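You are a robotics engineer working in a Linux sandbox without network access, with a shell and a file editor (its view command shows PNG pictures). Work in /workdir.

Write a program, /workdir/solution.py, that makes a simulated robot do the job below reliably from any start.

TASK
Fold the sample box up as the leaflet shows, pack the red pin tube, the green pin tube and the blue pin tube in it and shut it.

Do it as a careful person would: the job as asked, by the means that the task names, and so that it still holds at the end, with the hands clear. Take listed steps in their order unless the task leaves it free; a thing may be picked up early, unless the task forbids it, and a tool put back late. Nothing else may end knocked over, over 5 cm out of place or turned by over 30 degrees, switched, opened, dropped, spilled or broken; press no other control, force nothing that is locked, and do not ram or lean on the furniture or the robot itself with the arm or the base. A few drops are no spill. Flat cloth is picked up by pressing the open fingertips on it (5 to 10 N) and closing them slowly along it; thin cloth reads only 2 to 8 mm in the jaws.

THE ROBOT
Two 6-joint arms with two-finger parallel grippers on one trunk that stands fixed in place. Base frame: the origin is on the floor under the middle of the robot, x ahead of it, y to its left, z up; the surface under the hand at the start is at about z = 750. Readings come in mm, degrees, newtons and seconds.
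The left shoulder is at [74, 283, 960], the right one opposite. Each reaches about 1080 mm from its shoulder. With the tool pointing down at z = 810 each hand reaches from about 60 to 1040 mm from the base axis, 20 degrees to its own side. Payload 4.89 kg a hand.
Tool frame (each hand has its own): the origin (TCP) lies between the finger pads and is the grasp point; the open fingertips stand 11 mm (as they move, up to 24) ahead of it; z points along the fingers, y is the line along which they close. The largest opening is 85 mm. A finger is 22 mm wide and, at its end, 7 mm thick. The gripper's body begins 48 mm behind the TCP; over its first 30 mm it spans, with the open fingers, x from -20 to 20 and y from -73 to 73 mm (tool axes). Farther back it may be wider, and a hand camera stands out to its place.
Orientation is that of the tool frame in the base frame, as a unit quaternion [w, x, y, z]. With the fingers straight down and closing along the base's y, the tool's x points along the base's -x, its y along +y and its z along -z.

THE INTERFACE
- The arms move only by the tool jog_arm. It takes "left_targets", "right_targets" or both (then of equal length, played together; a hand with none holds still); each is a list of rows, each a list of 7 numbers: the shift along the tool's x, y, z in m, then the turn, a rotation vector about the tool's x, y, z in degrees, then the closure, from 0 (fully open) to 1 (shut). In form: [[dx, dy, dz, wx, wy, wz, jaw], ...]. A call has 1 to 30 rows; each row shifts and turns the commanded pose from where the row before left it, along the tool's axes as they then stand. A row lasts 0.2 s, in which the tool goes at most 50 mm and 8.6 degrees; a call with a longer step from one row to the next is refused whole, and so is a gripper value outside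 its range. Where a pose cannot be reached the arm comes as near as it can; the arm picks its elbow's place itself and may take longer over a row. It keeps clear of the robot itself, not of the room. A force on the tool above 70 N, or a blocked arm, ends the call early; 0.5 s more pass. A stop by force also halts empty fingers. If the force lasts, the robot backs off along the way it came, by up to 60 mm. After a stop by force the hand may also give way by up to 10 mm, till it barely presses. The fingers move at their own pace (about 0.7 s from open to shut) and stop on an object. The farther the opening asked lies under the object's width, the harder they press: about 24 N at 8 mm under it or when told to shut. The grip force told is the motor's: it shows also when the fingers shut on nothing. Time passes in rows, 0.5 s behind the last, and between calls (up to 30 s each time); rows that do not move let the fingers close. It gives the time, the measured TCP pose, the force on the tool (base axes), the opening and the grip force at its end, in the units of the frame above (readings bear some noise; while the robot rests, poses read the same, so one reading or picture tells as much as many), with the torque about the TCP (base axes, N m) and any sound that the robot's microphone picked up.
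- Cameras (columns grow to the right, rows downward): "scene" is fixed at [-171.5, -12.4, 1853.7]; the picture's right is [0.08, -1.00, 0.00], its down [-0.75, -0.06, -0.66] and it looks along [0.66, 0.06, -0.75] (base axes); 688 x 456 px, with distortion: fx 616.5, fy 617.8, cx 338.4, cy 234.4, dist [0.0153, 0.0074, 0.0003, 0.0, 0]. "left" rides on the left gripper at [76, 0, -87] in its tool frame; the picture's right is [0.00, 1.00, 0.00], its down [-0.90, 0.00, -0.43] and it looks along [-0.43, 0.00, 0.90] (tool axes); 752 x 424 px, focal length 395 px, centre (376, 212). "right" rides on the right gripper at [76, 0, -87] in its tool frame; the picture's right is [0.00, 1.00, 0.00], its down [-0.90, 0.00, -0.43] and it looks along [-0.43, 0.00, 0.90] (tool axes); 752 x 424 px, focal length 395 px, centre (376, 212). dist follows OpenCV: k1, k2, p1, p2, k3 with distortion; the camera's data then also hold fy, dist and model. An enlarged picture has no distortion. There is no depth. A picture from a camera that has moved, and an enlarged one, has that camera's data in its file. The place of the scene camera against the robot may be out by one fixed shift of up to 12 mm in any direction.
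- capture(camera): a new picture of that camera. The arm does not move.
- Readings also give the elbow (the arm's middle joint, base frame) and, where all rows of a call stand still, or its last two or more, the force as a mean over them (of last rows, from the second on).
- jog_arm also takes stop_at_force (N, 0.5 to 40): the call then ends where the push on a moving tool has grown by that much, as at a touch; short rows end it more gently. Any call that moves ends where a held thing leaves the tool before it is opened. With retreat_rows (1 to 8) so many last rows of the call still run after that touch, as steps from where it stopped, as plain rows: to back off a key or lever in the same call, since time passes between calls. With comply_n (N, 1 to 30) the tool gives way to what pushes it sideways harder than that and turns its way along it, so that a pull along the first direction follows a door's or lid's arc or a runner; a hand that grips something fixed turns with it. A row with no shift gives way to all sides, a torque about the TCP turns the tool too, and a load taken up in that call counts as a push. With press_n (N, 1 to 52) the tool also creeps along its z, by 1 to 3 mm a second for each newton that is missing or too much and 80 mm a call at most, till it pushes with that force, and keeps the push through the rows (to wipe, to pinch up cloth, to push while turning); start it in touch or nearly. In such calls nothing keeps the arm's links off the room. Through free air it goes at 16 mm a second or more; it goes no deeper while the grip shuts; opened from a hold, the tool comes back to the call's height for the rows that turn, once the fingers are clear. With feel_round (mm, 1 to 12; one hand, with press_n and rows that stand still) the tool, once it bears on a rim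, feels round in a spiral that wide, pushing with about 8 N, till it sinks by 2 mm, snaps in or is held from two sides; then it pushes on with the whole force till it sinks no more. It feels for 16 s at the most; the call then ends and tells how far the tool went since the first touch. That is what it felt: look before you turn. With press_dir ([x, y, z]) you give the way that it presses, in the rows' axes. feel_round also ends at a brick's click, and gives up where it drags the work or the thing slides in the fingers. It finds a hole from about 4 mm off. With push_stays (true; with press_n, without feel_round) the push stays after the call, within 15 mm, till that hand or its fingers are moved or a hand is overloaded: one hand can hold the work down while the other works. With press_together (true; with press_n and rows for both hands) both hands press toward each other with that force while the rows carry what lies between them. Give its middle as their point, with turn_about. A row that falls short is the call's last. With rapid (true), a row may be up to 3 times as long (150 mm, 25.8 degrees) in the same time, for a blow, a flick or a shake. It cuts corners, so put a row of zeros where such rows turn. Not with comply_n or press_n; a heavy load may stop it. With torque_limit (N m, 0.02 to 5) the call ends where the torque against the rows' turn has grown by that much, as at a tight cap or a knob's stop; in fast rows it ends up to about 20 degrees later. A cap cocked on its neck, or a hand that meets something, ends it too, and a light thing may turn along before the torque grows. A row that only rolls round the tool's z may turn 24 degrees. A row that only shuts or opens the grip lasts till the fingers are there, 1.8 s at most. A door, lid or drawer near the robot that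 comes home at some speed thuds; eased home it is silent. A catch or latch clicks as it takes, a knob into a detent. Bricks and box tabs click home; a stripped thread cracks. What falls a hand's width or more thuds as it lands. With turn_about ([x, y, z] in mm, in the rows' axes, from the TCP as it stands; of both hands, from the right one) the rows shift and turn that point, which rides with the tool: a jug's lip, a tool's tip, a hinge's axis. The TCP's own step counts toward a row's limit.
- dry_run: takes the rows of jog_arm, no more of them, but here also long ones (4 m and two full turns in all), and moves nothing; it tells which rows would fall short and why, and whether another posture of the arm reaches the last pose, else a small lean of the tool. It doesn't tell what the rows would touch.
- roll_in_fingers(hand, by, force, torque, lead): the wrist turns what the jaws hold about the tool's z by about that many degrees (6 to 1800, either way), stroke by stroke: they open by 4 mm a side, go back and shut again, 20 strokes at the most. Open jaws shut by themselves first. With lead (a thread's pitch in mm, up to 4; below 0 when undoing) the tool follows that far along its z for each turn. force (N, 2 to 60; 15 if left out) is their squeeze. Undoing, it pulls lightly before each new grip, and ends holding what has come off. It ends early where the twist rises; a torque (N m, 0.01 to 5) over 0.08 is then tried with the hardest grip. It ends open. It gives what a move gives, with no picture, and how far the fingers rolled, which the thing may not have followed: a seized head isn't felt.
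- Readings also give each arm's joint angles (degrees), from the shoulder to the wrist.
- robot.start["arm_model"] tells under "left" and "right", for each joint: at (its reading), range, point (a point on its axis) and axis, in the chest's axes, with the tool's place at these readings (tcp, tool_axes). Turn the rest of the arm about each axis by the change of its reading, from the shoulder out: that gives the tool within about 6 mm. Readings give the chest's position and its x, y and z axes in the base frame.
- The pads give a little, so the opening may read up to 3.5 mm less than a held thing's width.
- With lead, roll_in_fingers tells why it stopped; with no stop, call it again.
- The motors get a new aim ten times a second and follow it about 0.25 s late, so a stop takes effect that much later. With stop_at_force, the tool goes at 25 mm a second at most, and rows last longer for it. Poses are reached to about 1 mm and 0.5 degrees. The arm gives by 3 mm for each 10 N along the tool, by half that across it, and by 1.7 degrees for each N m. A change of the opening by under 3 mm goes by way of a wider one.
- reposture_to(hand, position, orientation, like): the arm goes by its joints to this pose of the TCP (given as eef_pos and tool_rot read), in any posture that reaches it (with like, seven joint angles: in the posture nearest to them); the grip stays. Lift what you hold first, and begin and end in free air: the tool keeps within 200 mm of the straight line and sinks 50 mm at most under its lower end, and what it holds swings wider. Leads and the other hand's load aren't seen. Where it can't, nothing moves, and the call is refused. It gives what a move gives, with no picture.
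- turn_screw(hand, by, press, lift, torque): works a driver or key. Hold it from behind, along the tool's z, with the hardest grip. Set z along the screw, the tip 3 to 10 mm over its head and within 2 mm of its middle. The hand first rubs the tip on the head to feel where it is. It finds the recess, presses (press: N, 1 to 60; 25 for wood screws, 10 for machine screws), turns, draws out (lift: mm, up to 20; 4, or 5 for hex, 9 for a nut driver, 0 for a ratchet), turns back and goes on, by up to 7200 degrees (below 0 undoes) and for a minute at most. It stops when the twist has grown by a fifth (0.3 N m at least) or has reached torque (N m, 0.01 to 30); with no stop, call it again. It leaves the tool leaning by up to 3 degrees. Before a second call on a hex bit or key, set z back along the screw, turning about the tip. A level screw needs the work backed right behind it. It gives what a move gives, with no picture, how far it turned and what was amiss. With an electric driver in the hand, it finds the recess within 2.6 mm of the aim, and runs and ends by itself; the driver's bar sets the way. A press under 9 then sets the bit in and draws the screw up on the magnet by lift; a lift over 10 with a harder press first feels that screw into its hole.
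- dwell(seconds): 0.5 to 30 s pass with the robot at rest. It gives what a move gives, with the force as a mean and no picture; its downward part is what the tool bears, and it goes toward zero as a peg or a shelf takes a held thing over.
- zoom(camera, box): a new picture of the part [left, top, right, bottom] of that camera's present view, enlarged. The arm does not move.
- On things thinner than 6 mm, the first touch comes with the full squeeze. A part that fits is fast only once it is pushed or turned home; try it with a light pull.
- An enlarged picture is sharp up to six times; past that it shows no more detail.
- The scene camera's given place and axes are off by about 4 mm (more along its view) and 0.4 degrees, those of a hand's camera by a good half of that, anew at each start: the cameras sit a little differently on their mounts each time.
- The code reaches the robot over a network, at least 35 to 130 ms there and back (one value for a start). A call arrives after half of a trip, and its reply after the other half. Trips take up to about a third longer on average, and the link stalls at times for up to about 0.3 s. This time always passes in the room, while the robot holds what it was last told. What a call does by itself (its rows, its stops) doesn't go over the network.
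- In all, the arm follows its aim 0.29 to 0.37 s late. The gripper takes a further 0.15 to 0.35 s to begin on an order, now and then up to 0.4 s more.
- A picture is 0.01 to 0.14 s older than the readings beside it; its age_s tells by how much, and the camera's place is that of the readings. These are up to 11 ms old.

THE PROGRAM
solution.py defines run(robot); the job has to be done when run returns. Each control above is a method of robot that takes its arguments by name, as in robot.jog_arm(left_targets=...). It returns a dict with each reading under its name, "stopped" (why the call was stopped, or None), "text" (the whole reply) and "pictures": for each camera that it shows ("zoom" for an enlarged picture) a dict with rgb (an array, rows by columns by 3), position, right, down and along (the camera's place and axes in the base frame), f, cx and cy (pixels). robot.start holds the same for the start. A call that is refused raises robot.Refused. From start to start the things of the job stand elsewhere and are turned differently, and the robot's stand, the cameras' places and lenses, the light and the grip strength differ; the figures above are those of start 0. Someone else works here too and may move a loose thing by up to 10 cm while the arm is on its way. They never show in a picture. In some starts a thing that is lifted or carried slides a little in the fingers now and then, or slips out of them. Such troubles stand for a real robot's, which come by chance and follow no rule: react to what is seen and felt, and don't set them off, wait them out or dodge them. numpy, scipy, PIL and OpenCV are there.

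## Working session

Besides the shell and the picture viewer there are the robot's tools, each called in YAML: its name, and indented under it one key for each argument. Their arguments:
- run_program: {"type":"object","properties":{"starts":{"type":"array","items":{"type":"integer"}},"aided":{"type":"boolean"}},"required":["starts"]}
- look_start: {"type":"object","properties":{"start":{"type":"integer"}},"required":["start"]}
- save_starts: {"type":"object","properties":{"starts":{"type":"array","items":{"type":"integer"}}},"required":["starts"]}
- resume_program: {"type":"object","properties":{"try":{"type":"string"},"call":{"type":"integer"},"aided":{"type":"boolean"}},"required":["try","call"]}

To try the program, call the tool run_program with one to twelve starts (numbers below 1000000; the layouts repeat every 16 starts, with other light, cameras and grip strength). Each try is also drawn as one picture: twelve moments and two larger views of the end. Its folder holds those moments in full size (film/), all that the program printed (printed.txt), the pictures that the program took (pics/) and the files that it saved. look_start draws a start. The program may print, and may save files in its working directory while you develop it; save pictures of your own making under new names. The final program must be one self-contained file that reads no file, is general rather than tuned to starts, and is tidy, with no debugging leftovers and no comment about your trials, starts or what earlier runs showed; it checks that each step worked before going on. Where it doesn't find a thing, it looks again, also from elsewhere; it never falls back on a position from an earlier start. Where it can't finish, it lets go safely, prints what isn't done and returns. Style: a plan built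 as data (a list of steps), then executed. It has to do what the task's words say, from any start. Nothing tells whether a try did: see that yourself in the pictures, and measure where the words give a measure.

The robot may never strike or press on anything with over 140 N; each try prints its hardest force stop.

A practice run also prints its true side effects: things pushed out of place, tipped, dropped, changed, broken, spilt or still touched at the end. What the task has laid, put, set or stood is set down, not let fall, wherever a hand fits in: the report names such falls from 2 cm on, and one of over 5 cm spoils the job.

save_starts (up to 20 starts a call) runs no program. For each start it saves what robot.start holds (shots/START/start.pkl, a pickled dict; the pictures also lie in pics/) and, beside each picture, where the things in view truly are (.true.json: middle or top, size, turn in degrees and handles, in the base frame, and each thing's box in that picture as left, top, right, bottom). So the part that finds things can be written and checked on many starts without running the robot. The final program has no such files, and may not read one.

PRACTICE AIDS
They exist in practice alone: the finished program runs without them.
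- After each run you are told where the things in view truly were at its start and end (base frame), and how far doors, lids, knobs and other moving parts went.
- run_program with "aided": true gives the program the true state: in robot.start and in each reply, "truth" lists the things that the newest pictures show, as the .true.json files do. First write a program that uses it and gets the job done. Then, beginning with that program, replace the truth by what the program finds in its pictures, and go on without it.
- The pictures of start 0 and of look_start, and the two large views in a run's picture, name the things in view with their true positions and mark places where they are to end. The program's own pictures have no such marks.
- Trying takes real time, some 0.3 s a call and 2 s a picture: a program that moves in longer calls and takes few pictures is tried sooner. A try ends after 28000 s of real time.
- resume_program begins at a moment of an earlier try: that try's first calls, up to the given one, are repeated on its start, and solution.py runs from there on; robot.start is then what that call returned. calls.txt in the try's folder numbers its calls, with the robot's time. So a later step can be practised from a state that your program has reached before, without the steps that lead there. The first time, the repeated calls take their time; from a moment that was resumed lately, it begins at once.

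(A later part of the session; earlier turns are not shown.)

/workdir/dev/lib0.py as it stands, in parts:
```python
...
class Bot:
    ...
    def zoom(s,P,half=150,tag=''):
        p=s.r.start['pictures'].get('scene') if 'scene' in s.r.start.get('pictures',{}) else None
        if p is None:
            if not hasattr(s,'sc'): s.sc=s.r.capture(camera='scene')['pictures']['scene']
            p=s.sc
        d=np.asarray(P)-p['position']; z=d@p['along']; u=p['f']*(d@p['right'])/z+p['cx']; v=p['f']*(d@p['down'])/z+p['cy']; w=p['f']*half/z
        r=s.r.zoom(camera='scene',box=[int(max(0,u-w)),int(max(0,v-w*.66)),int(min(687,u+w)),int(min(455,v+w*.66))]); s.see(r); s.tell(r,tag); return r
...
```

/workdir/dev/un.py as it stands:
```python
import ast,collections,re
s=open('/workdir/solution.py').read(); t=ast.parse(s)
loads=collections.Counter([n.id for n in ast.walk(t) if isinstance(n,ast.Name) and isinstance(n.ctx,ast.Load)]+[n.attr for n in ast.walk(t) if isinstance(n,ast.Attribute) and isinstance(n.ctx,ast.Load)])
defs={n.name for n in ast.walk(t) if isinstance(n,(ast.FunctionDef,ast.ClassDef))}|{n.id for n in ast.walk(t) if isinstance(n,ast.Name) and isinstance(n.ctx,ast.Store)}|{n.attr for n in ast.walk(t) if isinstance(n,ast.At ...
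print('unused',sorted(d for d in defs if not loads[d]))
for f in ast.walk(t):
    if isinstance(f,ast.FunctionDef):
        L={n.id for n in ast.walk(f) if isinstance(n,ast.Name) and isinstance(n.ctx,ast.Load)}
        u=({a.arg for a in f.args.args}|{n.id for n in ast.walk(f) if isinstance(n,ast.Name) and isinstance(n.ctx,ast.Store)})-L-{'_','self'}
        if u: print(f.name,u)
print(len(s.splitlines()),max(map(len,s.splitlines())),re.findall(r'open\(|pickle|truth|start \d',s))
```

View /workdir/runs/078_start4411/film.png

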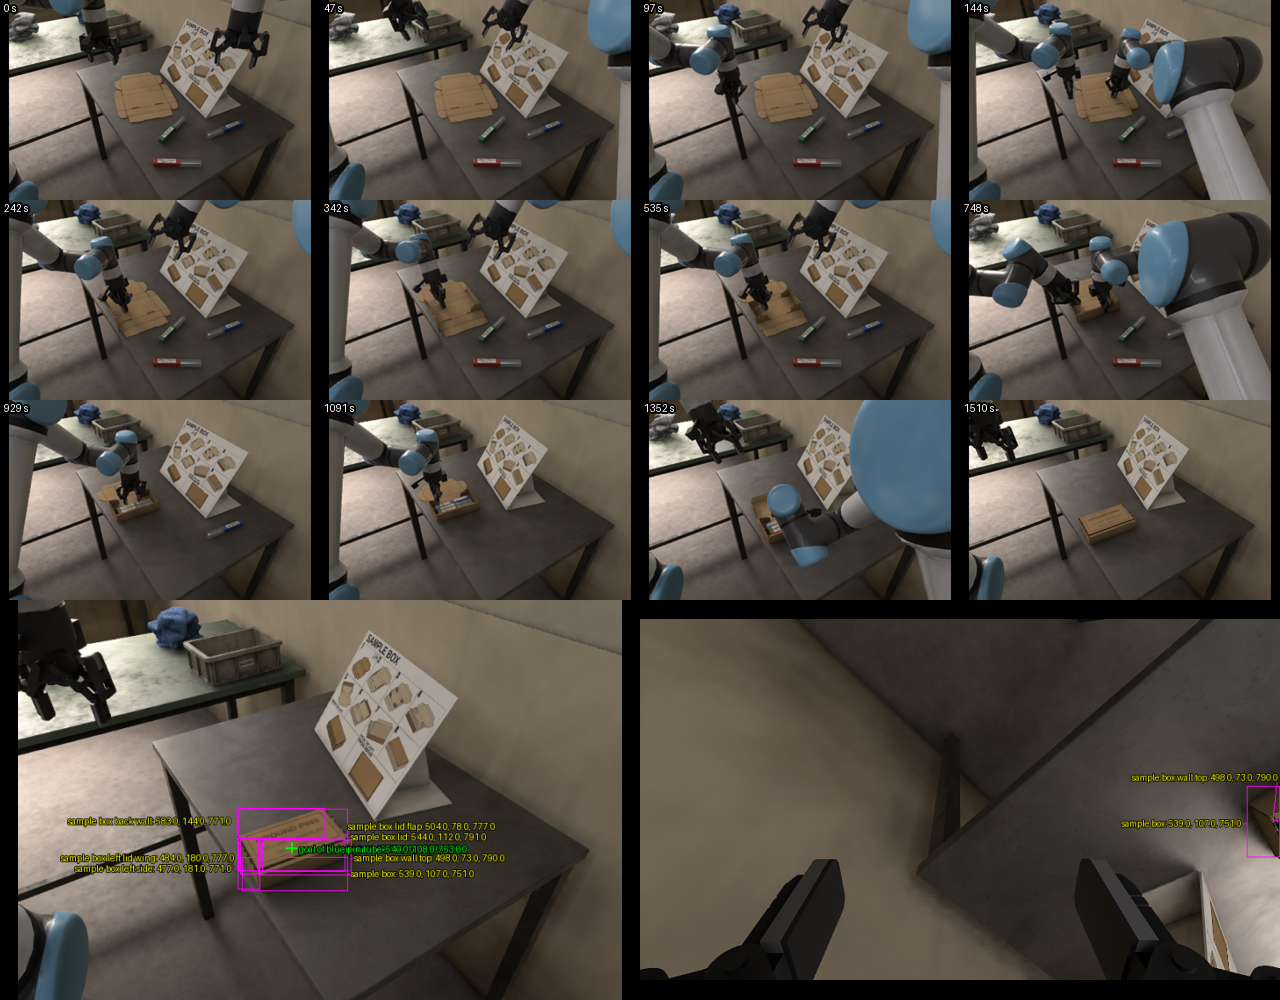

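```bash
cd /workdir; ls runs | head -8; for d in runs/00[1-4]*; do ls $d/pics | grep zoom | grep png | head -5 | sed "s|^|$d/pics/|"; done; cat src/p3.py
```

```text
002_start9
003_start9
004_start9
005_start9
006_start9
007_start9
008_start9
009_start9
runs/002_start9/pics/001_zoom.png
runs/002_start9/pics/002_zoom.png
runs/002_start9/pics/003_zoom.png
runs/002_start9/pics/004_zoom.png
runs/002_start9/pics/005_zoom.png
runs/003_start9/pics/021_zoom.png
runs/003_start9/pics/026_zoom.png
runs/003_start9/pics/031_zoom.png
runs/003_start9/pics/036_zoom.png
runs/003_start9/pics/041_zoom.png
runs/004_start9/pics/057_zoom.png
runs/004_start9/pics/060_zoom.png
runs/004_start9/pics/064_zoom.png
runs/004_start9/pics/067_zoom.png
# ---------------------------------------------------------------- seeing

CAMERA = np.array([76.0, 0.0, -87.0])
COLOURS = ("red", "green", "blue")


def viewpoint(target, offset, behind):
    """Tool pose that puts the camera at target + offset, looking past the open fingers at the target."""
    axes = axes_of(-np.asarray(offset, float), np.array([*heading(behind), 0])) @ spin(Y_AXIS * 21)
    return with_point_at(np.add(target, offset), axes, CAMERA)


def sample(image, pixels):
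    pixels = np.float32(pixels)
    values = cv2.remap(image, pixels.reshape(len(pixels), -1, 2), None, cv2.INTER_LINEAR)
    return values.reshape(pixels.shape[:-1] + image.shape[2:])


class Picture:
    """A hand camera's picture, balanced so that the table is grey."""

    def __init__(self, hand, data, mounts, spheres):
        self.hand, self.mounts = hand, mounts
        self.nominal = pose(data["position"], axes_of(data["along"], np.array(data["right"])))
        self.focal, self.centre = data["f"], np.array([data["cx"], data["cy"]]) - 0.5
        self.shape = data["rgb"].shape[:2]
        self.free = np.zeros(self.shape, np.float32)
        self.free[2:-2, 2:-2] = 1
        for sphere, depth in zip(spheres, seen_from(self.nominal, spheres[:, :3])[:, 2]):
            if depth > sphere[3] + 20:
                u, v = self.project(sphere[:3])
                cv2.circle(self.free, (int(u), int(v)), int(self.focal * 1.22 * sphere[3] / depth), 0, -1)
        rgb = cv2.GaussianBlur(np.float32(data["rgb"]), (0, 0), 0.6) + 6
        ratio = rgb[self.free > 0][::7]
        ratio = ratio / ratio[:, 1:2]
        warmth = ratio[:, 0] / ratio[:, 2]
        self.rgb = rgb / np.median(ratio[warmth < np.percentile(warmth, 45)], axis=0)
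        red, green, blue = np.log(self.rgb).transpose(2, 0, 1)
        self.warmth, self.tint, self.light = red - blue, green - (red + blue) / 2, green
        self.card = np.clip((self.warmth - 0.1) / 0.2, 0, 1) * (self.tint > -0.03) * (self.tint < 0.2)
        contrast = cv2.morphologyEx(self.light, cv2.MORPH_GRADIENT, np.ones((3, 3), np.uint8))
        self.edges = np.clip((cv2.GaussianBlur(contrast, (0, 0), 0.8) - 0.06) / 0.3, 0, 1)

    @property
    def camera(self):
        mount = self.mounts[self.hand]
        return self.nominal @ pose(mount[:3], spin(mount[3:]))

    def project(self, points):
        local = seen_from(self.camera, points)
        return self.focal * local[..., :2] / np.maximum(local[..., 2:], 20) + self.centre

    def on_plane(self, pixels, height):
        camera = self.camera
        rays = np.c_[(np.asarray(pixels, float) - self.centre) / self.focal, np.ones(len(pixels))] @ camera[:3, :3].T
        return camera[:3, 3] + rays * (height - camera[2, 3]) / np.minimum(rays[:, 2:], -0.05)

    def silhouette(self, faces):
        mask = np.zeros(self.shape, np.float32)
        corners = np.int32(self.project(np.vstack(faces)) * 16)
        for face in np.split(corners, np.cumsum([len(face) for face in faces])[:-1]):
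            cv2.fillPoly(mask, [face], 1, cv2.LINE_8, 4)
        return mask


def table_grid(middle, half, cell):
    steps = np.arange(-half, half + cell / 2, cell)
    x, y = np.meshgrid(middle[0] + steps, middle[1] + steps, indexing="ij")
    return np.dstack([x, y, np.full(x.shape, TABLE + CARD)])


def search_box(pictures, box, radius):
    """Coarse place of a box with known folds: card inside its outline, none just outside."""
    cell, half = 5.0, 260
    grid = table_grid(box.middle, radius + half, cell)
    maps = [sample((2 * p.card - 1) * p.free, p.project(grid)) for p in pictures]
    patches = [p.project(table_grid(box.middle, half, cell)) for p in pictures]
    found = []
    for yaw in range(-180, 180, 3):
        faces, score = box.centred(box.middle, yaw).faces(), 0
        for picture, seen, patch in zip(pictures, maps, patches):
            inside = sample(picture.silhouette(faces), patch)
            band = np.ones((9, 9), np.uint8)
            template = 2 * inside - cv2.dilate(inside, band) - 0.7 * cv2.erode(inside, band)
            score = score + cv2.matchTemplate(seen, template, cv2.TM_CCORR)
        i, j = np.unravel_index(score.argmax(), score.shape)
        found.append((score[i, j], yaw, box.middle[:2] + cell * np.array([i, j]) - radius))
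    _, yaw, middle = max(found, key=lambda item: item[0])
    return box.centred(middle, yaw)


def match_outline(picture, box, span):
    """Pairs points of the box's outline with the card's edge in the picture.

    Returns the points (per panel, in the flat blank), the edge pixels, the outline's normals
    there, and how many points were in view.
    """
    mask, offsets = picture.silhouette(box.faces()), np.arange(-span - 2, span + 2.1, 0.5)
    excess = np.float32(picture.rgb[..., 0] - picture.rgb[..., 2]) * (picture.tint > -0.05)
    points, pixels, directions, in_view = {}, [np.zeros((0, 2))], [np.zeros((0, 2))], 0
    for name, m in box.panel_poses().items():
        rim, outward = RIMS[name]
        at, ahead, out, over = picture.project(carried(m, [rim, rim + np.cross(UP, outward), rim + outward, rim + UP]))
        normal = (ahead - at)[:, ::-1] * (1, -1)
        normal *= (np.sign(((out - at) * normal).sum(1)) / (np.linalg.norm(normal, axis=1) + 1e-9))[:, None]
        face = np.sign(((over - at) * normal).sum(1))[:, None] * CARD / 2
        lines = (at + (over - at) * face)[:, None] + offsets[:, None] * normal[:, None]
        shown = (sample(mask, lines[:, offsets >= 1.5]).max(1) < 0.6) & (sample(picture.free, lines).min(1) > 0.9)
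        profile, card = sample(excess, lines), sample(picture.card, lines)
        drop = (profile[:, 2:-6] - profile[:, 6:-2]) * (card[:, :-8] > 0.5) * (card[:, 8:] < 0.5)
        good = shown & (drop.max(1) > 8)
        weight = np.maximum(drop[good] - 0.6 * drop[good].max(1, keepdims=True), 0)
        pixels.append((lines[good, 4:-4] * weight[..., None]).sum(1) / weight.sum(1, keepdims=True))
        points[name] = (rim + UP * face)[good]
        directions.append(normal[good])
        in_view += shown.sum()
    return points, np.vstack(pixels), np.vstack(directions), in_view


def refine_box(pictures, box, calibrate=False):
    """Fits place and folds to the card's outline. Returns the box and the share of its outline that fits.

    With calibrate, the cameras' places on their mounts are fitted too.
    """
    creases = [name for name, angle in box.angles.items() if angle]
    mounts, hands = pictures[0].mounts, list(SIGN) if calibrate else []
    prior = np.r_[box.place, [box.angles[name] for name in creases], np.zeros(6 * len(hands))]
    spread = np.r_[30, 30, 10, np.full(len(creases), 3.0), [1, 1, 1, 0.15, 0.15, 0.15] * len(hands)]

    def unpacked(values):
        mounts.update(zip(hands, values[3 + len(creases):].reshape(-1, 6)))
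        return box.at(values[:3]).folded(dict(zip(creases, values[3:])))

    def misses(values):
        poses, parts = unpacked(values).panel_poses(), [(values - prior) / spread]
        for picture, (points, pixels, normals, _) in zip(pictures, matches):
            model = picture.project(np.vstack([carried(poses[name], p) for name, p in points.items()]))
            parts.append(((model - pixels) * normals).sum(1))
        return np.concatenate(parts)

    values = prior
    for span in (10, 5, 3):
        matches = [match_outline(picture, unpacked(values), span) for picture in pictures]
        values = least_squares(misses, values, loss="cauchy", f_scale=span / 4, x_scale="jac", max_nfev=15).x
    fitting = (abs(misses(values)[len(prior):]) < 1.5).sum()
    return box.at(unpacked(values).place), fitting / max(60, sum(match[3] for match in matches))


def agreement(picture, box):
    """How well a box explains a picture: plain card on its faces and contrast along its visible cut edges."""
    camera, nearest, gains = picture.camera, np.zeros(picture.shape, np.float32), np.zeros(picture.shape, np.float32)
    for name, m in box.panel_poses().items():
        corners = picture.project(PANELS[name].outline @ m[:3, :2].T + m[:3, 3])
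        low, high = (np.clip(p, 0, picture.shape[::-1]).astype(int) for p in (corners.min(0) - 3, corners.max(0) + 4))
        if min(high - low) < 1:
            continue
        window = np.s_[low[1]:high[1], low[0]:high[0]]
        kind = np.zeros((high - low)[::-1], np.uint8)
        cv2.fillPoly(kind, [np.int32((corners - low) * 16)], 1, cv2.LINE_8, 4)
        cv2.polylines(kind, list(np.int32((picture.project(carried(m, CUTS[name])) - low) * 16)), False, 2, 2, shift=4)
        plane = camera[:3, :3].T @ m[:3, 2] / (m[:3, 2] @ (m - camera)[:3, 3] + 1e-6)
        rows, columns = ((i - centre) / picture.focal for i, centre in zip(np.ogrid[window], picture.centre[::-1]))
        nearness = plane[0] * columns + plane[1] * rows + plane[2] + 1e-5 * kind
        shown = (kind > 0) & (nearness > nearest[window])
        card, edges = picture.card[window], picture.edges[window]
        np.copyto(gains[window], np.where(kind == 1, 2 * card - 1 - 1.5 * edges, card + 4 * edges - 2), where=shown)
        np.copyto(nearest[window], nearness, where=shown)
    return float((gains * picture.free).sum())


def likeliest(pictures, boxes):
    return max(boxes, key=lambda box: sum(agreement(picture, box) for picture in pictures))


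def fit_folds(pictures, box, touched):
    """The box with the touched creases, and those next to them, folded as the pictures show them."""
    ranges = {"front wall": [{"front wall": wall, "wall top": 0.4 * bend, "inner wall": 0.6 * bend}
                             for wall in range(0, 91, 9) for bend in (*range(0, 131, 13), 180)],
              "back wall": [{"back wall": wall, "lid": lid} for wall in range(0, 91, 9) for lid in range(0, 100, 9)],
              "wall top": [], "inner wall": [], "lid": []}
    creases = [name for name, panel in PANELS.items() if name in touched or panel.parent in touched]
    for name in creases:
        options = ranges.get(name, [{name: angle} for angle in range(-16, 130, 4)])
        box = likeliest(pictures, [box, *map(box.folded, options)])
    creases += sorted({PANELS[name].parent for name in touched} - {"base", *creases})
    for step, name in itertools.product((6, 6, 3, 3, 1.5), creases):
        countered = [()] + [(child,) for child in creases if PANELS[child].parent == name and child in ranges]
        options = [{name: box.angles[name] + turn, **{child: box.angles[child] - 1.3 * turn for child in children}}
                   for turn in (-step, step) for children in countered]
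        box = likeliest(pictures, [box, *map(box.folded, options)])
    return box


def fit_lid(pictures, box):
    """The box with its lid where the print on it lines up in two pictures, or None if it does so nowhere."""
    grid = np.array([[(x, y, -CARD / 2) for x in range(-84, 85, 2)] for y in range(102, 191, 2)])

    def likeness(guess):
        patches = [sample(p.light, p.project(carried(guess.panel_poses()["lid"], grid))) for p in pictures]
        a, b = ((cv2.GaussianBlur(patch, (0, 0), 1) - cv2.GaussianBlur(patch, (0, 0), 3)).ravel() for patch in patches)
        return 2 * a @ b / (a @ a + b @ b + 1e-5 * len(a))

    guesses = [box.folded({"back wall": 87, "lid": lid, "flap": 87}) for lid in range(70, 103)]
    best = max(guesses, key=likeness)
    return best if likeness(best) > 0.55 else None


class Leaflet:
    """The leaflet's stand. Its frame has x along the foot, to the robot's left, and y over the free table."""

    DEPTH, HEIGHT = 195.0, 270.0

    def __init__(self, ends, start):
        self.frame = planar(*ends.mean(0), bearing(ends[1] - ends[0]), TABLE)
        self.half = np.linalg.norm(ends[1] - ends[0]) / 2
        if seen_from(self.frame, start)[1] < 0:
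            self.frame = self.frame @ ROLLS[1]

    def clearance(self, spheres):
        """From the stand, taken as a wedge, and from the wall that may be right behind it."""
        x, y, z = seen_from(self.frame, spheres[:, :3]).T
        front = np.maximum((y * self.HEIGHT + z * self.DEPTH) / np.hypot(self.HEIGHT, self.DEPTH), z - self.HEIGHT)
        stand = np.hypot(np.maximum(front, 0), np.maximum(abs(x) - self.half, 0))
        return (np.minimum(stand, y + self.DEPTH - 20) - spheres[:, 3]).min()


def find_leaflet(pictures, box):
    """The foot is the white edge that all views put at the same place on the table and that faces the box."""
    cell = 3.0
    grid = table_grid(box.middle, 660, cell)
    white, views = 0, 0
    for picture in pictures:
        on_card = (picture.silhouette(box.faces()) * picture.free) > 0
        if on_card.sum() < 500:
            continue
        bright = picture.light > np.median(picture.light[on_card]) + 0.08
        paper = np.float32(bright & (abs(picture.warmth) < 0.16))
        pixels = picture.project(grid)
        white = white + sample(paper * picture.free, pixels)
        views = views + sample(picture.free, pixels)
    agreed = np.uint8((white > 0.65 * views) & (views > 1.5))
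    agreed = cv2.morphologyEx(agreed, cv2.MORPH_CLOSE, np.ones((3, 3), np.uint8))
    bare = np.float32((white < 0.35 * views) & (views > 0.5))
    edge = np.argwhere(agreed > cv2.erode(agreed, np.ones((3, 3), np.uint8)))
    if len(edge) < 50:
        return None
    offsets = grid[edge[:, 0], edge[:, 1], :2] - box.middle[:2]
    foot = offsets[:0]
    for direction in range(-180, 180):
        normal = heading(direction)
        near = offsets[sample(bare, (edge - 3 * normal)[:, ::-1]) > 0.9]
        counts = np.histogram(near @ normal, np.arange(120, 520, 2.0))[0]
        line = near[abs(near @ normal - 121 - 2 * np.convolve(counts, np.ones(3), "same").argmax()) < 4]
        foot = max(foot, line, key=len)
    if len(foot) * cell < 200:
        return None
    along = np.linalg.svd(foot - foot.mean(0), full_matrices=False)[2][0]
    spots = np.sort((foot - foot.mean(0)) @ along)
    spots = max(np.split(spots, np.flatnonzero(np.diff(spots) > 60) + 1), key=len)
    return Leaflet(box.middle[:2] + foot.mean(0) + np.outer(spots[[0, -1]], along), box.middle)


def find_tube(picture, colour, floor=TABLE):
    """Goes by the plainly coloured pixels or, failing that, also by those that glare has washed out."""
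    red, green, blue = np.log(picture.rgb).transpose(2, 0, 1)
    strength = {"red": (red - green) / 0.47, "green": (green - np.maximum(red, blue)) / 0.17,
                "blue": (blue - red) * (blue > green + 0.1) / 0.37}[colour]
    plain, pale = strength > 1, (strength > 0.55) & (picture.card == 0)
    return fit_tube(picture, plain, floor) or fit_tube(picture, plain | pale, floor)


def fit_tube(picture, coloured, floor):
    """A tube's frame on the floor under its middle, x toward the coloured half, and a cost for the sighting."""
    mask = cv2.morphologyEx(np.uint8(coloured), cv2.MORPH_CLOSE, np.ones((5, 5), np.uint8))
    blobs = cv2.findContours(mask, cv2.RETR_EXTERNAL, cv2.CHAIN_APPROX_NONE)[0]
    blobs = sorted((blob[:, 0] for blob in blobs if cv2.contourArea(blob) > 12), key=len, reverse=True)
    if not blobs:
        return None
    flats = [picture.on_plane(blob, floor + 0.75 * TUBE_WIDTH)[:, :2] for blob in blobs]
    near = [np.linalg.norm(flat.mean(0) - flats[0].mean(0)) < np.ptp(SLEEVE[0]) for flat in flats]
    rim, flat = (np.vstack(list(itertools.compress(parts, near))) for parts in (blobs, flats))
    if sample(picture.free, rim).min() < 0.9:
        return None
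    sleeve = np.array(list(itertools.product(*SLEEVE)))
    directions, eye = heading(np.arange(0, 360, 6)), picture.camera[:3, 3]
    extent, pixel = (rim @ directions).max(0), np.linalg.norm(eye - (*flat.mean(0), floor)) / picture.focal

    def misses(place):
        frame = planar(*place, z=floor)
        on_near_face = sleeve[:, 1] * (seen_from(frame, eye)[1] - sleeve[:, 1]) > 0
        shown = sleeve[on_near_face | (sleeve[:, 0] > 0) | (sleeve[:, 2] > 0)]
        miss = (picture.project(carried(frame, shown)) @ directions).max(0) - extent
        return miss - np.clip(miss.mean(), 0, 1.5)

    def streaks(fit):
        """How plainly the bare half, with its pin, shows as streaks along the tube."""
        strip = [[(x, y, TUBE_WIDTH / 2) for y in np.arange(-9, 9.1, 1.5)] for x in range(-66, -14, 3)]
        steps = np.diff(sample(picture.light, picture.project(carried(planar(*fit.x, z=floor), strip))), axis=1)
        return abs(np.median(steps, axis=0)).sum()

    axis = np.linalg.svd(flat - flat.mean(0), full_matrices=False)[2][0]
    worse, fit = sorted((least_squares(misses, [*(flat.mean(0) - way * sleeve[:, 0].mean()), bearing(way)])
                         for way in (axis, -axis)), key=streaks)
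    error = np.sqrt(np.mean(fit.fun ** 2)) * pixel
    if error > 3:
        return None
    return planar(*fit.x, z=floor), pixel + error + 0.2 / (streaks(fit) - streaks(worse) + 0.01)
```

```bash
cd /workdir; ls runs/002_start9/pics | grep png | tr '\n' ' '; python3 - <<'E'
import cv2,numpy as np,glob
ims=[cv2.imread(f) for f in sorted(glob.glob('runs/002_start9/pics/*zoom.png'))[:4]]
print([i.shape for i in ims])
ims=[cv2.resize(i,(700,int(700*i.shape[0]/i.shape[1]))) for i in ims]; h=max(i.shape[0] for i in ims)
ims=[cv2.copyMakeBorder(i,0,h-i.shape[0],0,0,0) for i in ims]
cv2.imwrite('dev/v.png',np.vstack([np.hstack(ims[:2]),np.hstack(ims[2:])]))
E
```

```text
000_left.png 000_right.png 000_scene.png 001_zoom.png 002_zoom.png 003_zoom.png 004_zoom.png 005_zoom.png 006_zoom.png 007_zoom.png [(452, 688, 3), (452, 688, 3), (452, 688, 3), (452, 688, 3)]
```

View /workdir/dev/v.png

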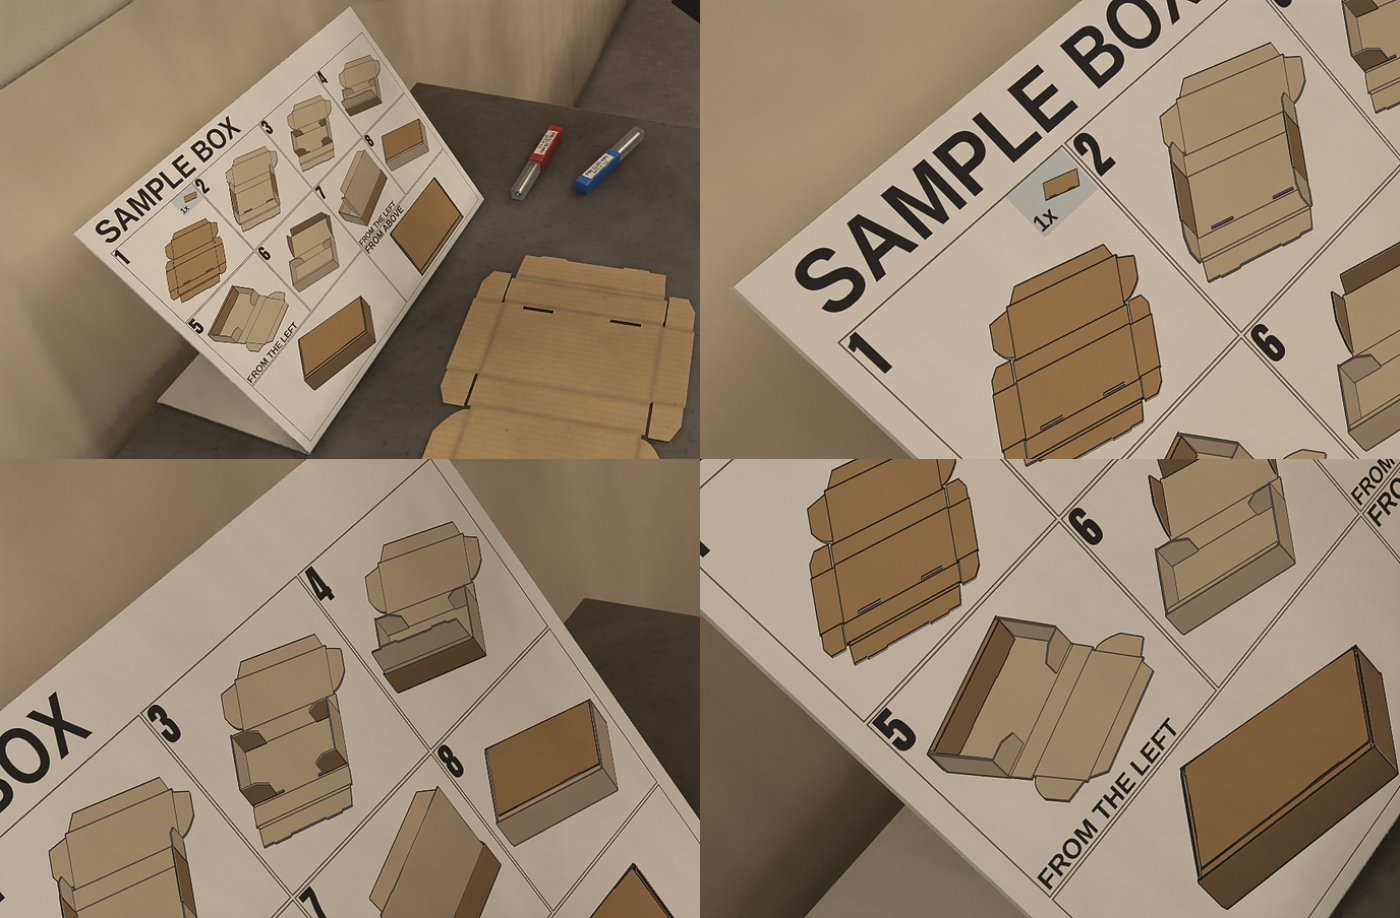

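```bash
cd /workdir/dev; ./mk final; python3 un.py; cmp ../solution.py final_c.py && echo same; grep -n "open(\|pickle\|truth\|start [0-9]\|print(" ../solution.py; md5sum ../solution.py; python3 -c "print([n%16 for n in (8801,8803,8805,8807,8814,60000,123458,345684,456790,567896,718281,918271)])"
```

```text
unused ['_']
feel_table {'attempt'}
stand_front_wall {'attempt'}
bring {'attempt'}
pack {'attempt'}
1747 120 []
same
1721:        print(f"{step.name}: {trouble}")
1744:        print("done:", plan.pop(0).name)
1746:        print("not done:", step.name)
cd25c318f8447a251cbdbd486a1cbe4c  ../solution.py
[1, 3, 5, 7, 14, 0, 2, 4, 6, 8, 9, 15]
```

run_program:
  starts: [8801,8803,8805,8807,8814,60000,123458,345684,456790,567896,718281,918271]

```text
start 8801: the program ran to its end; ended at 1645 s after 785 calls; force stops 0; side effects: none; picture: runs/079_start8801/film.png
truly, at the start (base frame, mm): sample box middle [801.0, 71.0, 751.0], turned -40.0 degrees; red pin tube middle [547.0, 14.0, 760.0], turned -136.0 degrees; sample box inside top [802.0, 72.0, 753.0], turned -40.0 degrees; green pin tube middle [614.0, -153.0, 760.0], turned 61.0 degrees; blue pin tube middle [589.0, -57.0, 760.0], turned -137.0 degrees; sample box left side middle [712.0, 146.0, 751.0], turned to 0.0 degrees (shut 90.0, open 0.0); sample box left back ear middle [761.0, 203.0, 751.0], turned to 0.0 degrees (shut 90.0, open 0.0); sample box left front ear middle [663.0, 87.0, 751.0], turned to 0.0 degrees (shut 90.0, open 0.0); sample box left lid wing middle [817.0, 252.0, 751.0], turned to 0.0 degrees (shut 90.0, open 0.0); sample box back wall middle [850.0, 128.0, 751.0], turned to -0.0 degrees (shut 90.0, open 0.0); sample box lid middle [895.0, 182.0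, 751.0], turned to -0.0 degrees (shut 90.0, open 0.0); sample box front wall middle [751.0, 13.0, 751.0], turned to -0.0 degrees (shut 90.0, open 0.0); sample box wall top middle [737.0, -4.0, 751.0], turned to -0.0 degrees (shut 90.0, open 0.0); sample box inner wall middle [723.0, -21.0, 751.0], turned to 0.0 degrees (shut 90.0, open 0.0); sample box lid flap middle [938.0, 232.0, 751.0], turned to 0.0 degrees (shut 90.0, open 0.0); sample box right back ear middle [937.0, 53.0, 751.0], turned to 0.0 degrees (shut 90.0, open 0.0)
truly, at the end (base frame, mm): sample box middle [589.0, 53.0, 751.0], turned -46.0 degrees; sample box inside top [590.0, 54.0, 753.0], turned -46.0 degrees; sample box left lid wing middle [528.0, 121.0, 774.0], turned to 94.4 degrees (shut 90.0, open 0.0); sample box left side middle [522.0, 123.0, 771.0], turned to 89.1 degrees (shut 90.0, open 0.0)
truly, parts that move: sample box left side turns from 90 (shut) to 0 (open) degrees: 0 at the start, 0 to 141.8 on the way, 89.1 at the end; sample box left back ear turns from 90 (shut) to 0 (open) degrees: 0 at the start, -16.9 to 164.3 on the way, 89.4 at the end; sample box left front ear turns from 90 (shut) to 0 (open) degrees: 0 at the start, -16.9 to 151.2 on the way, 89.5 at the end; sample box left lid wing turns from 90 (shut) to 0 (open) degrees: 0 at the start, 0 to 169.7 on the way, 94.4 at the end; sample box back wall turns from 90 (shut) to 0 (open) degrees: -0 at the start, -0.2 to 90.7 on the way, 89.1 at the end; sample box lid turns from 90 (shut) to 0 (open) degrees: -0 at the start, -0.1 to 92.5 on the way, 92.5 at the end; sample box front wall turns from 90 (shut) to 0 (open) degrees: -0 at the start, -0 to 90.8 on the way, 89.2 at the end; sample box wall top turns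 from 90 (shut) to 0 (open) degrees: -0 at the start, -1 to 88.5 on the way, 84.2 at the end
done: find the blank, the leaflet and the tubes
done: feel how far the table reaches
done: fold up the first side
done: fold up the second side
done: fold in the right front ear
done: fold in the right back ear
done: fold in the left front ear
done: fold in the left back ear
done: straighten the left side
done: straighten the right side
done: fold up the inner wall
done: stand the front wall up
done: roll the front wall over the ears and lock its tabs
done: pack the red pin tube
done: push the red pin tube to the front
done: pack the green pin tube
done: push the green pin tube to the front
done: pack the blue pin tube
done: push the blue pin tube to the front
done: push in the right back ear
done: push in the left back ear
done: fold up the left wing
done: fold up the right wing
done: fold up the flap
done: raise the back wall and the lid
done: shut the lid with its wings and flap inside

start 8803: the program ran to its end; ended at 1646 s after 780 calls; force stops 0; side effects: none; picture: runs/079_start8803/film.png
truly, at the start (base frame, mm): sample box middle [769.0, 234.0, 751.0], turned 62.0 degrees; red pin tube middle [628.0, -8.0, 760.0], turned 48.0 degrees; sample box inside top [767.0, 235.0, 753.0], turned 62.0 degrees; green pin tube middle [490.0, -59.0, 760.0], turned -59.0 degrees; blue pin tube middle [438.0, 95.0, 760.0], turned -150.0 degrees; leaflet middle [827.0, -80.0, 883.0], turned -139.0 degrees; sample box lid flap middle [582.0, 335.0, 751.0], turned to -0.0 degrees (shut 90.0, open 0.0); sample box right lid wing middle [689.0, 398.0, 751.0], turned to 0.0 degrees (shut 90.0, open 0.0); sample box lid middle [640.0, 304.0, 751.0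], turned to -0.0 degrees (shut 90.0, open 0.0); sample box left back ear middle [648.0, 168.0, 751.0], turned to 0.0 degrees (shut 90.0, open 0.0); sample box left side middle [714.0, 132.0, 751.0], turned to 0.0 degrees (shut 90.0, open 0.0); sample box right back ear middle [758.0, 371.0, 751.0], turned to 0.0 degrees (shut 90.0, open 0.0); sample box back wall middle [702.0, 270.0, 751.0], turned to -0.0 degrees (shut 90.0, open 0.0); sample box left front ear middle [781.0, 96.0, 751.0], turned to 0.0 degrees (shut 90.0, open 0.0); sample box left lid wing middle [588.0, 212.0, 751.0], turned to 0.0 degrees (shut 90.0, open 0.0); sample box right side middle [824.0, 335.0, 751.0], turned to 0.0 degrees (shut 90.0, open 0.0)
truly, at the end (base frame, mm): sample box inside top [548.0, 112.0, 753.0], turned -49.0 degrees; sample box left lid wing middle [491.0, 183.0, 776.0], turned to 94.4 degrees (shut 90.0, open 0.0); sample box left side middle [484.0, 185.0, 771.0], turned to 89.2 degrees (shut 90.0, open 0.0); sample box lid middle [552.0, 116.0, 790.0], turned to 93.1 degrees (shut 90.0, open 0.0); sample box back wall middle [591.0, 149.0, 771.0], turned to 86.7 degrees (shut 90.0, open 0.0); sample box wall top middle [506.0, 76.0, 790.0], turned to 86.8 degrees (shut 90.0, open 0.0); sample box lid flap middle [512.0, 82.0, 775.0], turned to 86.0 degrees (shut 90.0, open 0.0)
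truly, parts that move: sample box lid flap turns from 90 (shut) to 0 (open) degrees: -0 at the start, -0 to 115.7 on the way, 86 at the end; sample box right lid wing turns from 90 (shut) to 0 (open) degrees: 0 at the start, 0 to 164.4 on the way, 90.9 at the end; sample box lid turns from 90 (shut) to 0 (open) degrees: -0 at the start, -0.1 to 93.1 on the way, 93.1 at the end; sample box left back ear turns from 90 (shut) to 0 (open) degrees: 0 at the start, -10.3 to 164.7 on the way, 89.2 at the end; sample box left side turns from 90 (shut) to 0 (open) degrees: 0 at the start, 0 to 139.1 on the way, 89.2 at the end; sample box right back ear turns from 90 (shut) to 0 (open) degrees: 0 at the start, -20 to 165.4 on the way, 89.3 at the end; sample box back wall turns from 90 (shut) to 0 (open) degrees: -0 at the start, -0.2 to 90.8 on the way, 86.7 at the end; sample box left front ear turns from 90 (shut) to 0 (open) degrees: 0 at the start, -10.4 to 151.8 on the way, 89.5 at the end
done: find the blank, the leaflet and the tubes
done: feel how far the table reaches
done: fold up the first side
done: fold up the second side
done: fold in the right front ear
done: fold in the right back ear
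done: fold in the left front ear
done: fold in the left back ear
done: straighten the left side
done: straighten the right side
done: fold up the inner wall
done: stand the front wall up
done: roll the front wall over the ears and lock its tabs
done: pack the red pin tube
done: push the red pin tube to the front
done: pack the green pin tube
done: push the green pin tube to the front
done: pack the blue pin tube
done: push the blue pin tube to the front
done: push in the right back ear
done: push in the left back ear
done: fold up the left wing
done: fold up the right wing
done: fold up the flap
done: raise the back wall and the lid
done: shut the lid with its wings and flap inside

start 8805: the program ran to its end; ended at 1521 s after 761 calls; force stops 0; side effects: none; picture: runs/079_start8805/film.png
truly, at the start (base frame, mm): sample box middle [696.0, 151.0, 751.0], turned -46.0 degrees; red pin tube middle [465.0, 55.0, 760.0], turned -128.0 degrees; sample box inside top [698.0, 152.0, 753.0], turned -46.0 degrees; green pin tube middle [546.0, -125.0, 760.0], turned 149.0 degrees; blue pin tube middle [572.0, -50.0, 760.0], turned -54.0 degrees; sample box left back ear middle [671.0, 286.0, 751.0], turned to 0.0 degrees (shut 90.0, open 0.0); sample box left side middle [616.0, 234.0, 751.0], turned to 0.0 degrees (shut 90.0, open 0.0); sample box left lid wing middle [731.0, 330.0, 751.0], turned to 0.0 degrees (shut 90.0, open 0.0); sample box left front ear middle [561.0, 181.0, 751.0], turned to 0.0 degrees (shut 90.0, open 0.0); sample box inner wall middle [610.0, 68.0, 751.0], turned to 0.0 degrees (shut 90.0, open 0.0); sample box right front ear middle [721.0, 14.0, 751.0], turned to 0.0 degrees (shut 90.0, open 0.0); sample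 box wall top middle [625.0, 83.0, 751.0], turned to -0.0 degrees (shut 90.0, open 0.0); sample box front wall middle [642.0, 98.0, 751.0], turned to -0.0 degrees (shut 90.0, open 0.0); sample box back wall middle [751.0, 203.0, 751.0], turned to -0.0 degrees (shut 90.0, open 0.0); sample box lid middle [802.0, 252.0, 751.0], turned to -0.0 degrees (shut 90.0, open 0.0); leaflet middle [906.0, -77.0, 883.0], turned -134.0 degrees
truly, at the end (base frame, mm): sample box inside top [577.0, 59.0, 753.0], turned -46.0 degrees; sample box left lid wing middle [516.0, 126.0, 774.0], turned to 94.0 degrees (shut 90.0, open 0.0); sample box left side middle [508.0, 127.0, 771.0], turned to 89.5 degrees (shut 90.0, open 0.0)
truly, parts that move: sample box left back ear turns from 90 (shut) to 0 (open) degrees: 0 at the start, -21.6 to 167.6 on the way, 92.1 at the end; sample box left side turns from 90 (shut) to 0 (open) degrees: 0 at the start, 0 to 143.5 on the way, 89.5 at the end; sample box left lid wing turns from 90 (shut) to 0 (open) degrees: 0 at the start, 0 to 169.8 on the way, 94 at the end; sample box left front ear turns from 90 (shut) to 0 (open) degrees: 0 at the start, -21.7 to 150.2 on the way, 89.5 at the end; sample box inner wall turns from 90 (shut) to 0 (open) degrees: 0 at the start, 0 to 124.2 on the way, 93.3 at the end; sample box right front ear turns from 90 (shut) to 0 (open) degrees: 0 at the start, -24.9 to 149 on the way, 89.5 at the end; sample box wall top turns from 90 (shut) to 0 (open) degrees: -0 at the start, -0.5 to 89.1 on the way, 85.6 at the end; sample box front wall turns from 90 (shut) to 0 (open) degrees: -0 at the start, -0 to 90.7 on the way, 89.2 at the end
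done: find the blank, the leaflet and the tubes
done: feel how far the table reaches
done: fold up the first side
done: fold up the second side
done: fold in the right front ear
done: fold in the right back ear
done: fold in the left front ear
done: fold in the left back ear
done: straighten the left side
done: straighten the right side
done: fold up the inner wall
done: stand the front wall up
done: roll the front wall over the ears and lock its tabs
done: pack the red pin tube
done: push the red pin tube to the front
done: pack the green pin tube
done: push the green pin tube to the front
done: pack the blue pin tube
done: push the blue pin tube to the front
done: push in the right back ear
done: push in the left back ear
done: fold up the left wing
done: fold up the right wing
done: fold up the flap
done: raise the back wall and the lid
done: shut the lid with its wings and flap inside

start 8807: the program ran to its end; ended at 1661 s after 823 calls; force stops 0; side effects: none; picture: runs/079_start8807/film.png
truly, at the start (base frame, mm): sample box middle [779.0, 189.0, 751.0], turned -141.0 degrees; red pin tube middle [476.0, 39.0, 760.0], turned -165.0 degrees; sample box inside top [780.0, 188.0, 753.0], turned -141.0 degrees; green pin tube middle [583.0, -50.0, 760.0], turned 16.0 degrees; blue pin tube middle [650.0, -162.0, 760.0], turned -142.0 degrees; sample box right front ear middle [641.0, 177.0, 751.0], turned to 0.0 degrees (shut 90.0, open 0.0); sample box inner wall middle [704.0, 283.0, 751.0], turned to 0.0 degrees (shut 90.0, open 0.0); sample box wall top middle [718.0, 266.0, 751.0], turned to -0.0 degrees (shut 90.0, open 0.0); sample box front wall middle [732.0, 249.0, 751.0], turned to -0.0 degrees (shut 90.0, open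 0.0); sample box right side middle [689.0, 117.0, 751.0], turned to 0.0 degrees (shut 90.0, open 0.0); sample box right back ear middle [736.0, 59.0, 751.0], turned to 0.0 degrees (shut 90.0, open 0.0); sample box left front ear middle [821.0, 321.0, 751.0], turned to 0.0 degrees (shut 90.0, open 0.0); sample box right lid wing middle [790.0, 7.0, 751.0], turned to 0.0 degrees (shut 90.0, open 0.0); sample box back wall middle [827.0, 130.0, 751.0], turned to -0.0 degrees (shut 90.0, open 0.0); sample box left side middle [870.0, 262.0, 751.0], turned to 0.0 degrees (shut 90.0, open 0.0); sample box lid middle [871.0, 75.0, 751.0], turned to -0.0 degrees (shut 90.0, open 0.0)
truly, at the end (base frame, mm): sample box middle [587.0, 44.0, 751.0], turned -45.0 degrees; sample box inside top [589.0, 45.0, 753.0], turned -45.0 degrees; sample box left lid wing middle [526.0, 111.0, 775.0], turned to 93.3 degrees (shut 90.0, open 0.0); sample box left side middle [519.0, 112.0, 771.0], turned to 89.0 degrees (shut 90.0, open 0.0)
truly, parts that move: sample box right front ear turns from 90 (shut) to 0 (open) degrees: 0 at the start, -25.1 to 153.8 on the way, 89.5 at the end; sample box inner wall turns from 90 (shut) to 0 (open) degrees: 0 at the start, 0 to 129.6 on the way, 94.3 at the end; sample box wall top turns from 90 (shut) to 0 (open) degrees: -0 at the start, -0 to 87.5 on the way, 84.6 at the end; sample box front wall turns from 90 (shut) to 0 (open) degrees: -0 at the start, -0.1 to 90.8 on the way, 89.2 at the end; sample box right side turns from 90 (shut) to 0 (open) degrees: 0 at the start, 0 to 144.8 on the way, 89 at the end; sample box right back ear turns from 90 (shut) to 0 (open) degrees: 0 at the start, -25.1 to 167.8 on the way, 89.2 at the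 end; sample box left front ear turns from 90 (shut) to 0 (open) degrees: 0 at the start, -23.9 to 151.6 on the way, 89.5 at the end; sample box right lid wing turns from 90 (shut) to 0 (open) degrees: 0 at the start, 0 to 169 on the way, 93.4 at the end
done: find the blank, the leaflet and the tubes
done: feel how far the table reaches
done: fold up the first side
done: fold up the second side
done: fold in the right front ear
done: fold in the right back ear
done: fold in the left front ear
done: fold in the left back ear
done: straighten the left side
done: straighten the right side
done: fold up the inner wall
done: stand the front wall up
done: roll the front wall over the ears and lock its tabs
done: pack the red pin tube
done: push the red pin tube to the front
done: pack the green pin tube
done: push the green pin tube to the front
done: pack the blue pin tube
done: push the blue pin tube to the front
done: push in the right back ear
done: push in the left back ear
done: fold up the left wing
done: fold up the right wing
done: fold up the flap
done: raise the back wall and the lid
done: shut the lid with its wings and flap inside

start 8814: the program ran to its end; ended at 1691 s after 824 calls; force stops 0; side effects: none; picture: runs/079_start8814/film.png
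truly, at the start (base frame, mm): sample box middle [718.0, 144.0, 751.0], turned -77.0 degrees; red pin tube middle [709.0, -174.0, 760.0], turned -52.0 degrees; sample box inside top [720.0, 144.0, 753.0], turned -77.0 degrees; green pin tube middle [752.0, -27.0, 760.0], turned 179.0 degrees; blue pin tube middle [904.0, -99.0, 760.0], turned -122.0 degrees; sample box left front ear middle [617.0, 239.0, 751.0], turned to 0.0 degrees (shut 90.0, open 0.0); sample box left side middle [692.0, 256.0, 751.0], turned to 0.0 degrees (shut 90.0, open 0.0); sample box left back ear middle [765.0, 273.0, 751.0], turned to 0.0 degrees (shut 90.0, open 0.0); sample box front wall middle [645.0, 126.0, 751.0], turned to -0.0 degrees (shut 90.0, open 0.0); sample box wall top middle [623.0, 121.0, 751.0], turned to -0.0 degrees (shut 90.0, open 0.0); sample box inner wall middle [601.0, 116.0, 751.0], turned to -0.0 degrees (shut 90.0, open 0.0); sample box back wall middle [792.0, 161.0, 751.0], turned to -0.0 degrees (shut 90.0, open 0.0); sample box left lid wing middle [839.0, 281.0, 751.0], turned to 0.0 degrees (shut 90.0, open 0.0); sample box lid middle [861.0, 177.0, 751.0], turned to -0.0 degrees (shut 90.0, open 0.0); sample box right front ear middle [670.0, 14.0, 751.0], turned to 0.0 degrees (shut 90.0, open 0.0); sample box right side middle [745.0, 31.0, 751.0], turned to 0.0 degrees (shut 90.0, open 0.0)
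truly, at the end (base frame, mm): sample box middle [685.0, -27.0, 751.0], turned 2.0 degrees; sample box inside top [685.0, -25.0, 753.0], turned 2.0 degrees
truly, parts that move: sample box left front ear turns from 90 (shut) to 0 (open) degrees: 0 at the start, -19.2 to 149.4 on the way, 89.5 at the end; sample box left side turns from 90 (shut) to 0 (open) degrees: 0 at the start, 0 to 142.6 on the way, 89.5 at the end; sample box left back ear turns from 90 (shut) to 0 (open) degrees: 0 at the start, -19.1 to 164.9 on the way, 89.2 at the end; sample box front wall turns from 90 (shut) to 0 (open) degrees: -0 at the start, -0.1 to 90.8 on the way, 89.2 at the end; sample box wall top turns from 90 (shut) to 0 (open) degrees: -0 at the start, -0 to 87 on the way, 84.2 at the end; sample box inner wall turns from 90 (shut) to 0 (open) degrees: -0 at the start, -0 to 123.5 on the way, 94.7 at the end; sample box back wall turns from 90 (shut) to 0 (open) degrees: -0 at the start, -0.2 to 90.7 on the way, 86.8 at the end; sample box left lid wing turns from 90 (shut) to 0 (open) degrees: 0 at the start, -0.1 to 167.5 on the way, 93.1 at the end
done: find the blank, the leaflet and the tubes
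done: feel how far the table reaches
done: fold up the first side
done: fold up the second side
done: fold in the right front ear
done: fold in the right back ear
done: fold in the left front ear
done: fold in the left back ear
done: straighten the left side
done: straighten the right side
done: fold up the inner wall
done: stand the front wall up
done: roll the front wall over the ears and lock its tabs
done: pack the red pin tube
done: push the red pin tube to the front
done: pack the green pin tube
done: push the green pin tube to the front
done: pack the blue pin tube
done: push the blue pin tube to the front
done: push in the right back ear
done: push in the left back ear
done: fold up the left wing
done: fold up the right wing
done: fold up the flap
done: raise the back wall and the lid
done: shut the lid with its wings and flap inside

start 60000: the program ran to its end; ended at 1608 s after 780 calls; force stops 0; side effects: none; picture: runs/079_start60000/film.png
truly, at the start (base frame, mm): sample box middle [769.0, 74.0, 751.0], turned -62.0 degrees; red pin tube middle [454.0, -95.0, 760.0], turned 59.0 degrees; sample box inside top [771.0, 75.0, 753.0], turned -62.0 degrees; green pin tube middle [482.0, 82.0, 760.0], turned -156.0 degrees; blue pin tube middle [621.0, -139.0, 760.0], turned -85.0 degrees; sample box left front ear middle [647.0, 140.0, 751.0], turned to 0.0 degrees (shut 90.0, open 0.0); sample box left side middle [715.0, 176.0, 751.0], turned to 0.0 degrees (shut 90.0, open 0.0); sample box inner wall middle [663.0, 17.0, 751.0], turned to 0.0 degrees (shut 90.0, open 0.0); sample box left back ear middle [781.0, 211.0, 751.0], turned to 0.0 degrees (shut 90.0, open 0.0); sample box right front ear middle [756.0,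 -64.0, 751.0], turned to 0.0 degrees (shut 90.0, open 0.0); sample box wall top middle [683.0, 28.0, 751.0], turned to -0.0 degrees (shut 90.0, open 0.0); sample box front wall middle [702.0, 38.0, 751.0], turned to -0.0 degrees (shut 90.0, open 0.0); sample box left lid wing middle [851.0, 237.0, 751.0], turned to 0.0 degrees (shut 90.0, open 0.0)
truly, at the end (base frame, mm): sample box middle [587.0, 52.0, 751.0], turned -50.0 degrees; sample box inside top [588.0, 53.0, 753.0], turned -50.0 degrees; sample box left lid wing middle [531.0, 125.0, 777.0], turned to 91.9 degrees (shut 90.0, open 0.0); sample box left side middle [524.0, 126.0, 771.0], turned to 89.2 degrees (shut 90.0, open 0.0)
truly, parts that move: sample box left front ear turns from 90 (shut) to 0 (open) degrees: 0 at the start, -27 to 153.6 on the way, 89.5 at the end; sample box left side turns from 90 (shut) to 0 (open) degrees: 0 at the start, 0 to 145.5 on the way, 89.2 at the end; sample box inner wall turns from 90 (shut) to 0 (open) degrees: 0 at the start, 0 to 122.2 on the way, 93.9 at the end; sample box left back ear turns from 90 (shut) to 0 (open) degrees: 0 at the start, -26.9 to 164.2 on the way, 89.2 at the end; sample box right front ear turns from 90 (shut) to 0 (open) degrees: 0 at the start, -14.7 to 154.9 on the way, 89.5 at the end; sample box wall top turns from 90 (shut) to 0 (open) degrees: -0 at the start, -0 to 88.5 on the way, 85 at the end; sample box front wall turns from 90 (shut) to 0 (open) degrees: -0 at the start, -0.1 to 90.7 on the way, 89.2 at the end; sample box left lid wing turns from 90 (shut) to 0 (open) degrees: 0 at the start, 0 to 167.1 on the way, 91.9 at the end
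done: find the blank, the leaflet and the tubes
done: feel how far the table reaches
done: fold up the first side
done: fold up the second side
done: fold in the right front ear
done: fold in the right back ear
done: fold in the left front ear
done: fold in the left back ear
done: straighten the left side
done: straighten the right side
done: fold up the inner wall
done: stand the front wall up
done: roll the front wall over the ears and lock its tabs
done: pack the red pin tube
done: push the red pin tube to the front
done: pack the green pin tube
done: push the green pin tube to the front
done: pack the blue pin tube
done: push the blue pin tube to the front
done: push in the right back ear
done: push in the left back ear
done: fold up the left wing
done: fold up the right wing
done: fold up the flap
done: raise the back wall and the lid
done: shut the lid with its wings and flap inside

start 123458: the program ran to its end; ended at 1688 s after 782 calls; force stops 0; side effects: none; picture: runs/079_start123458/film.png
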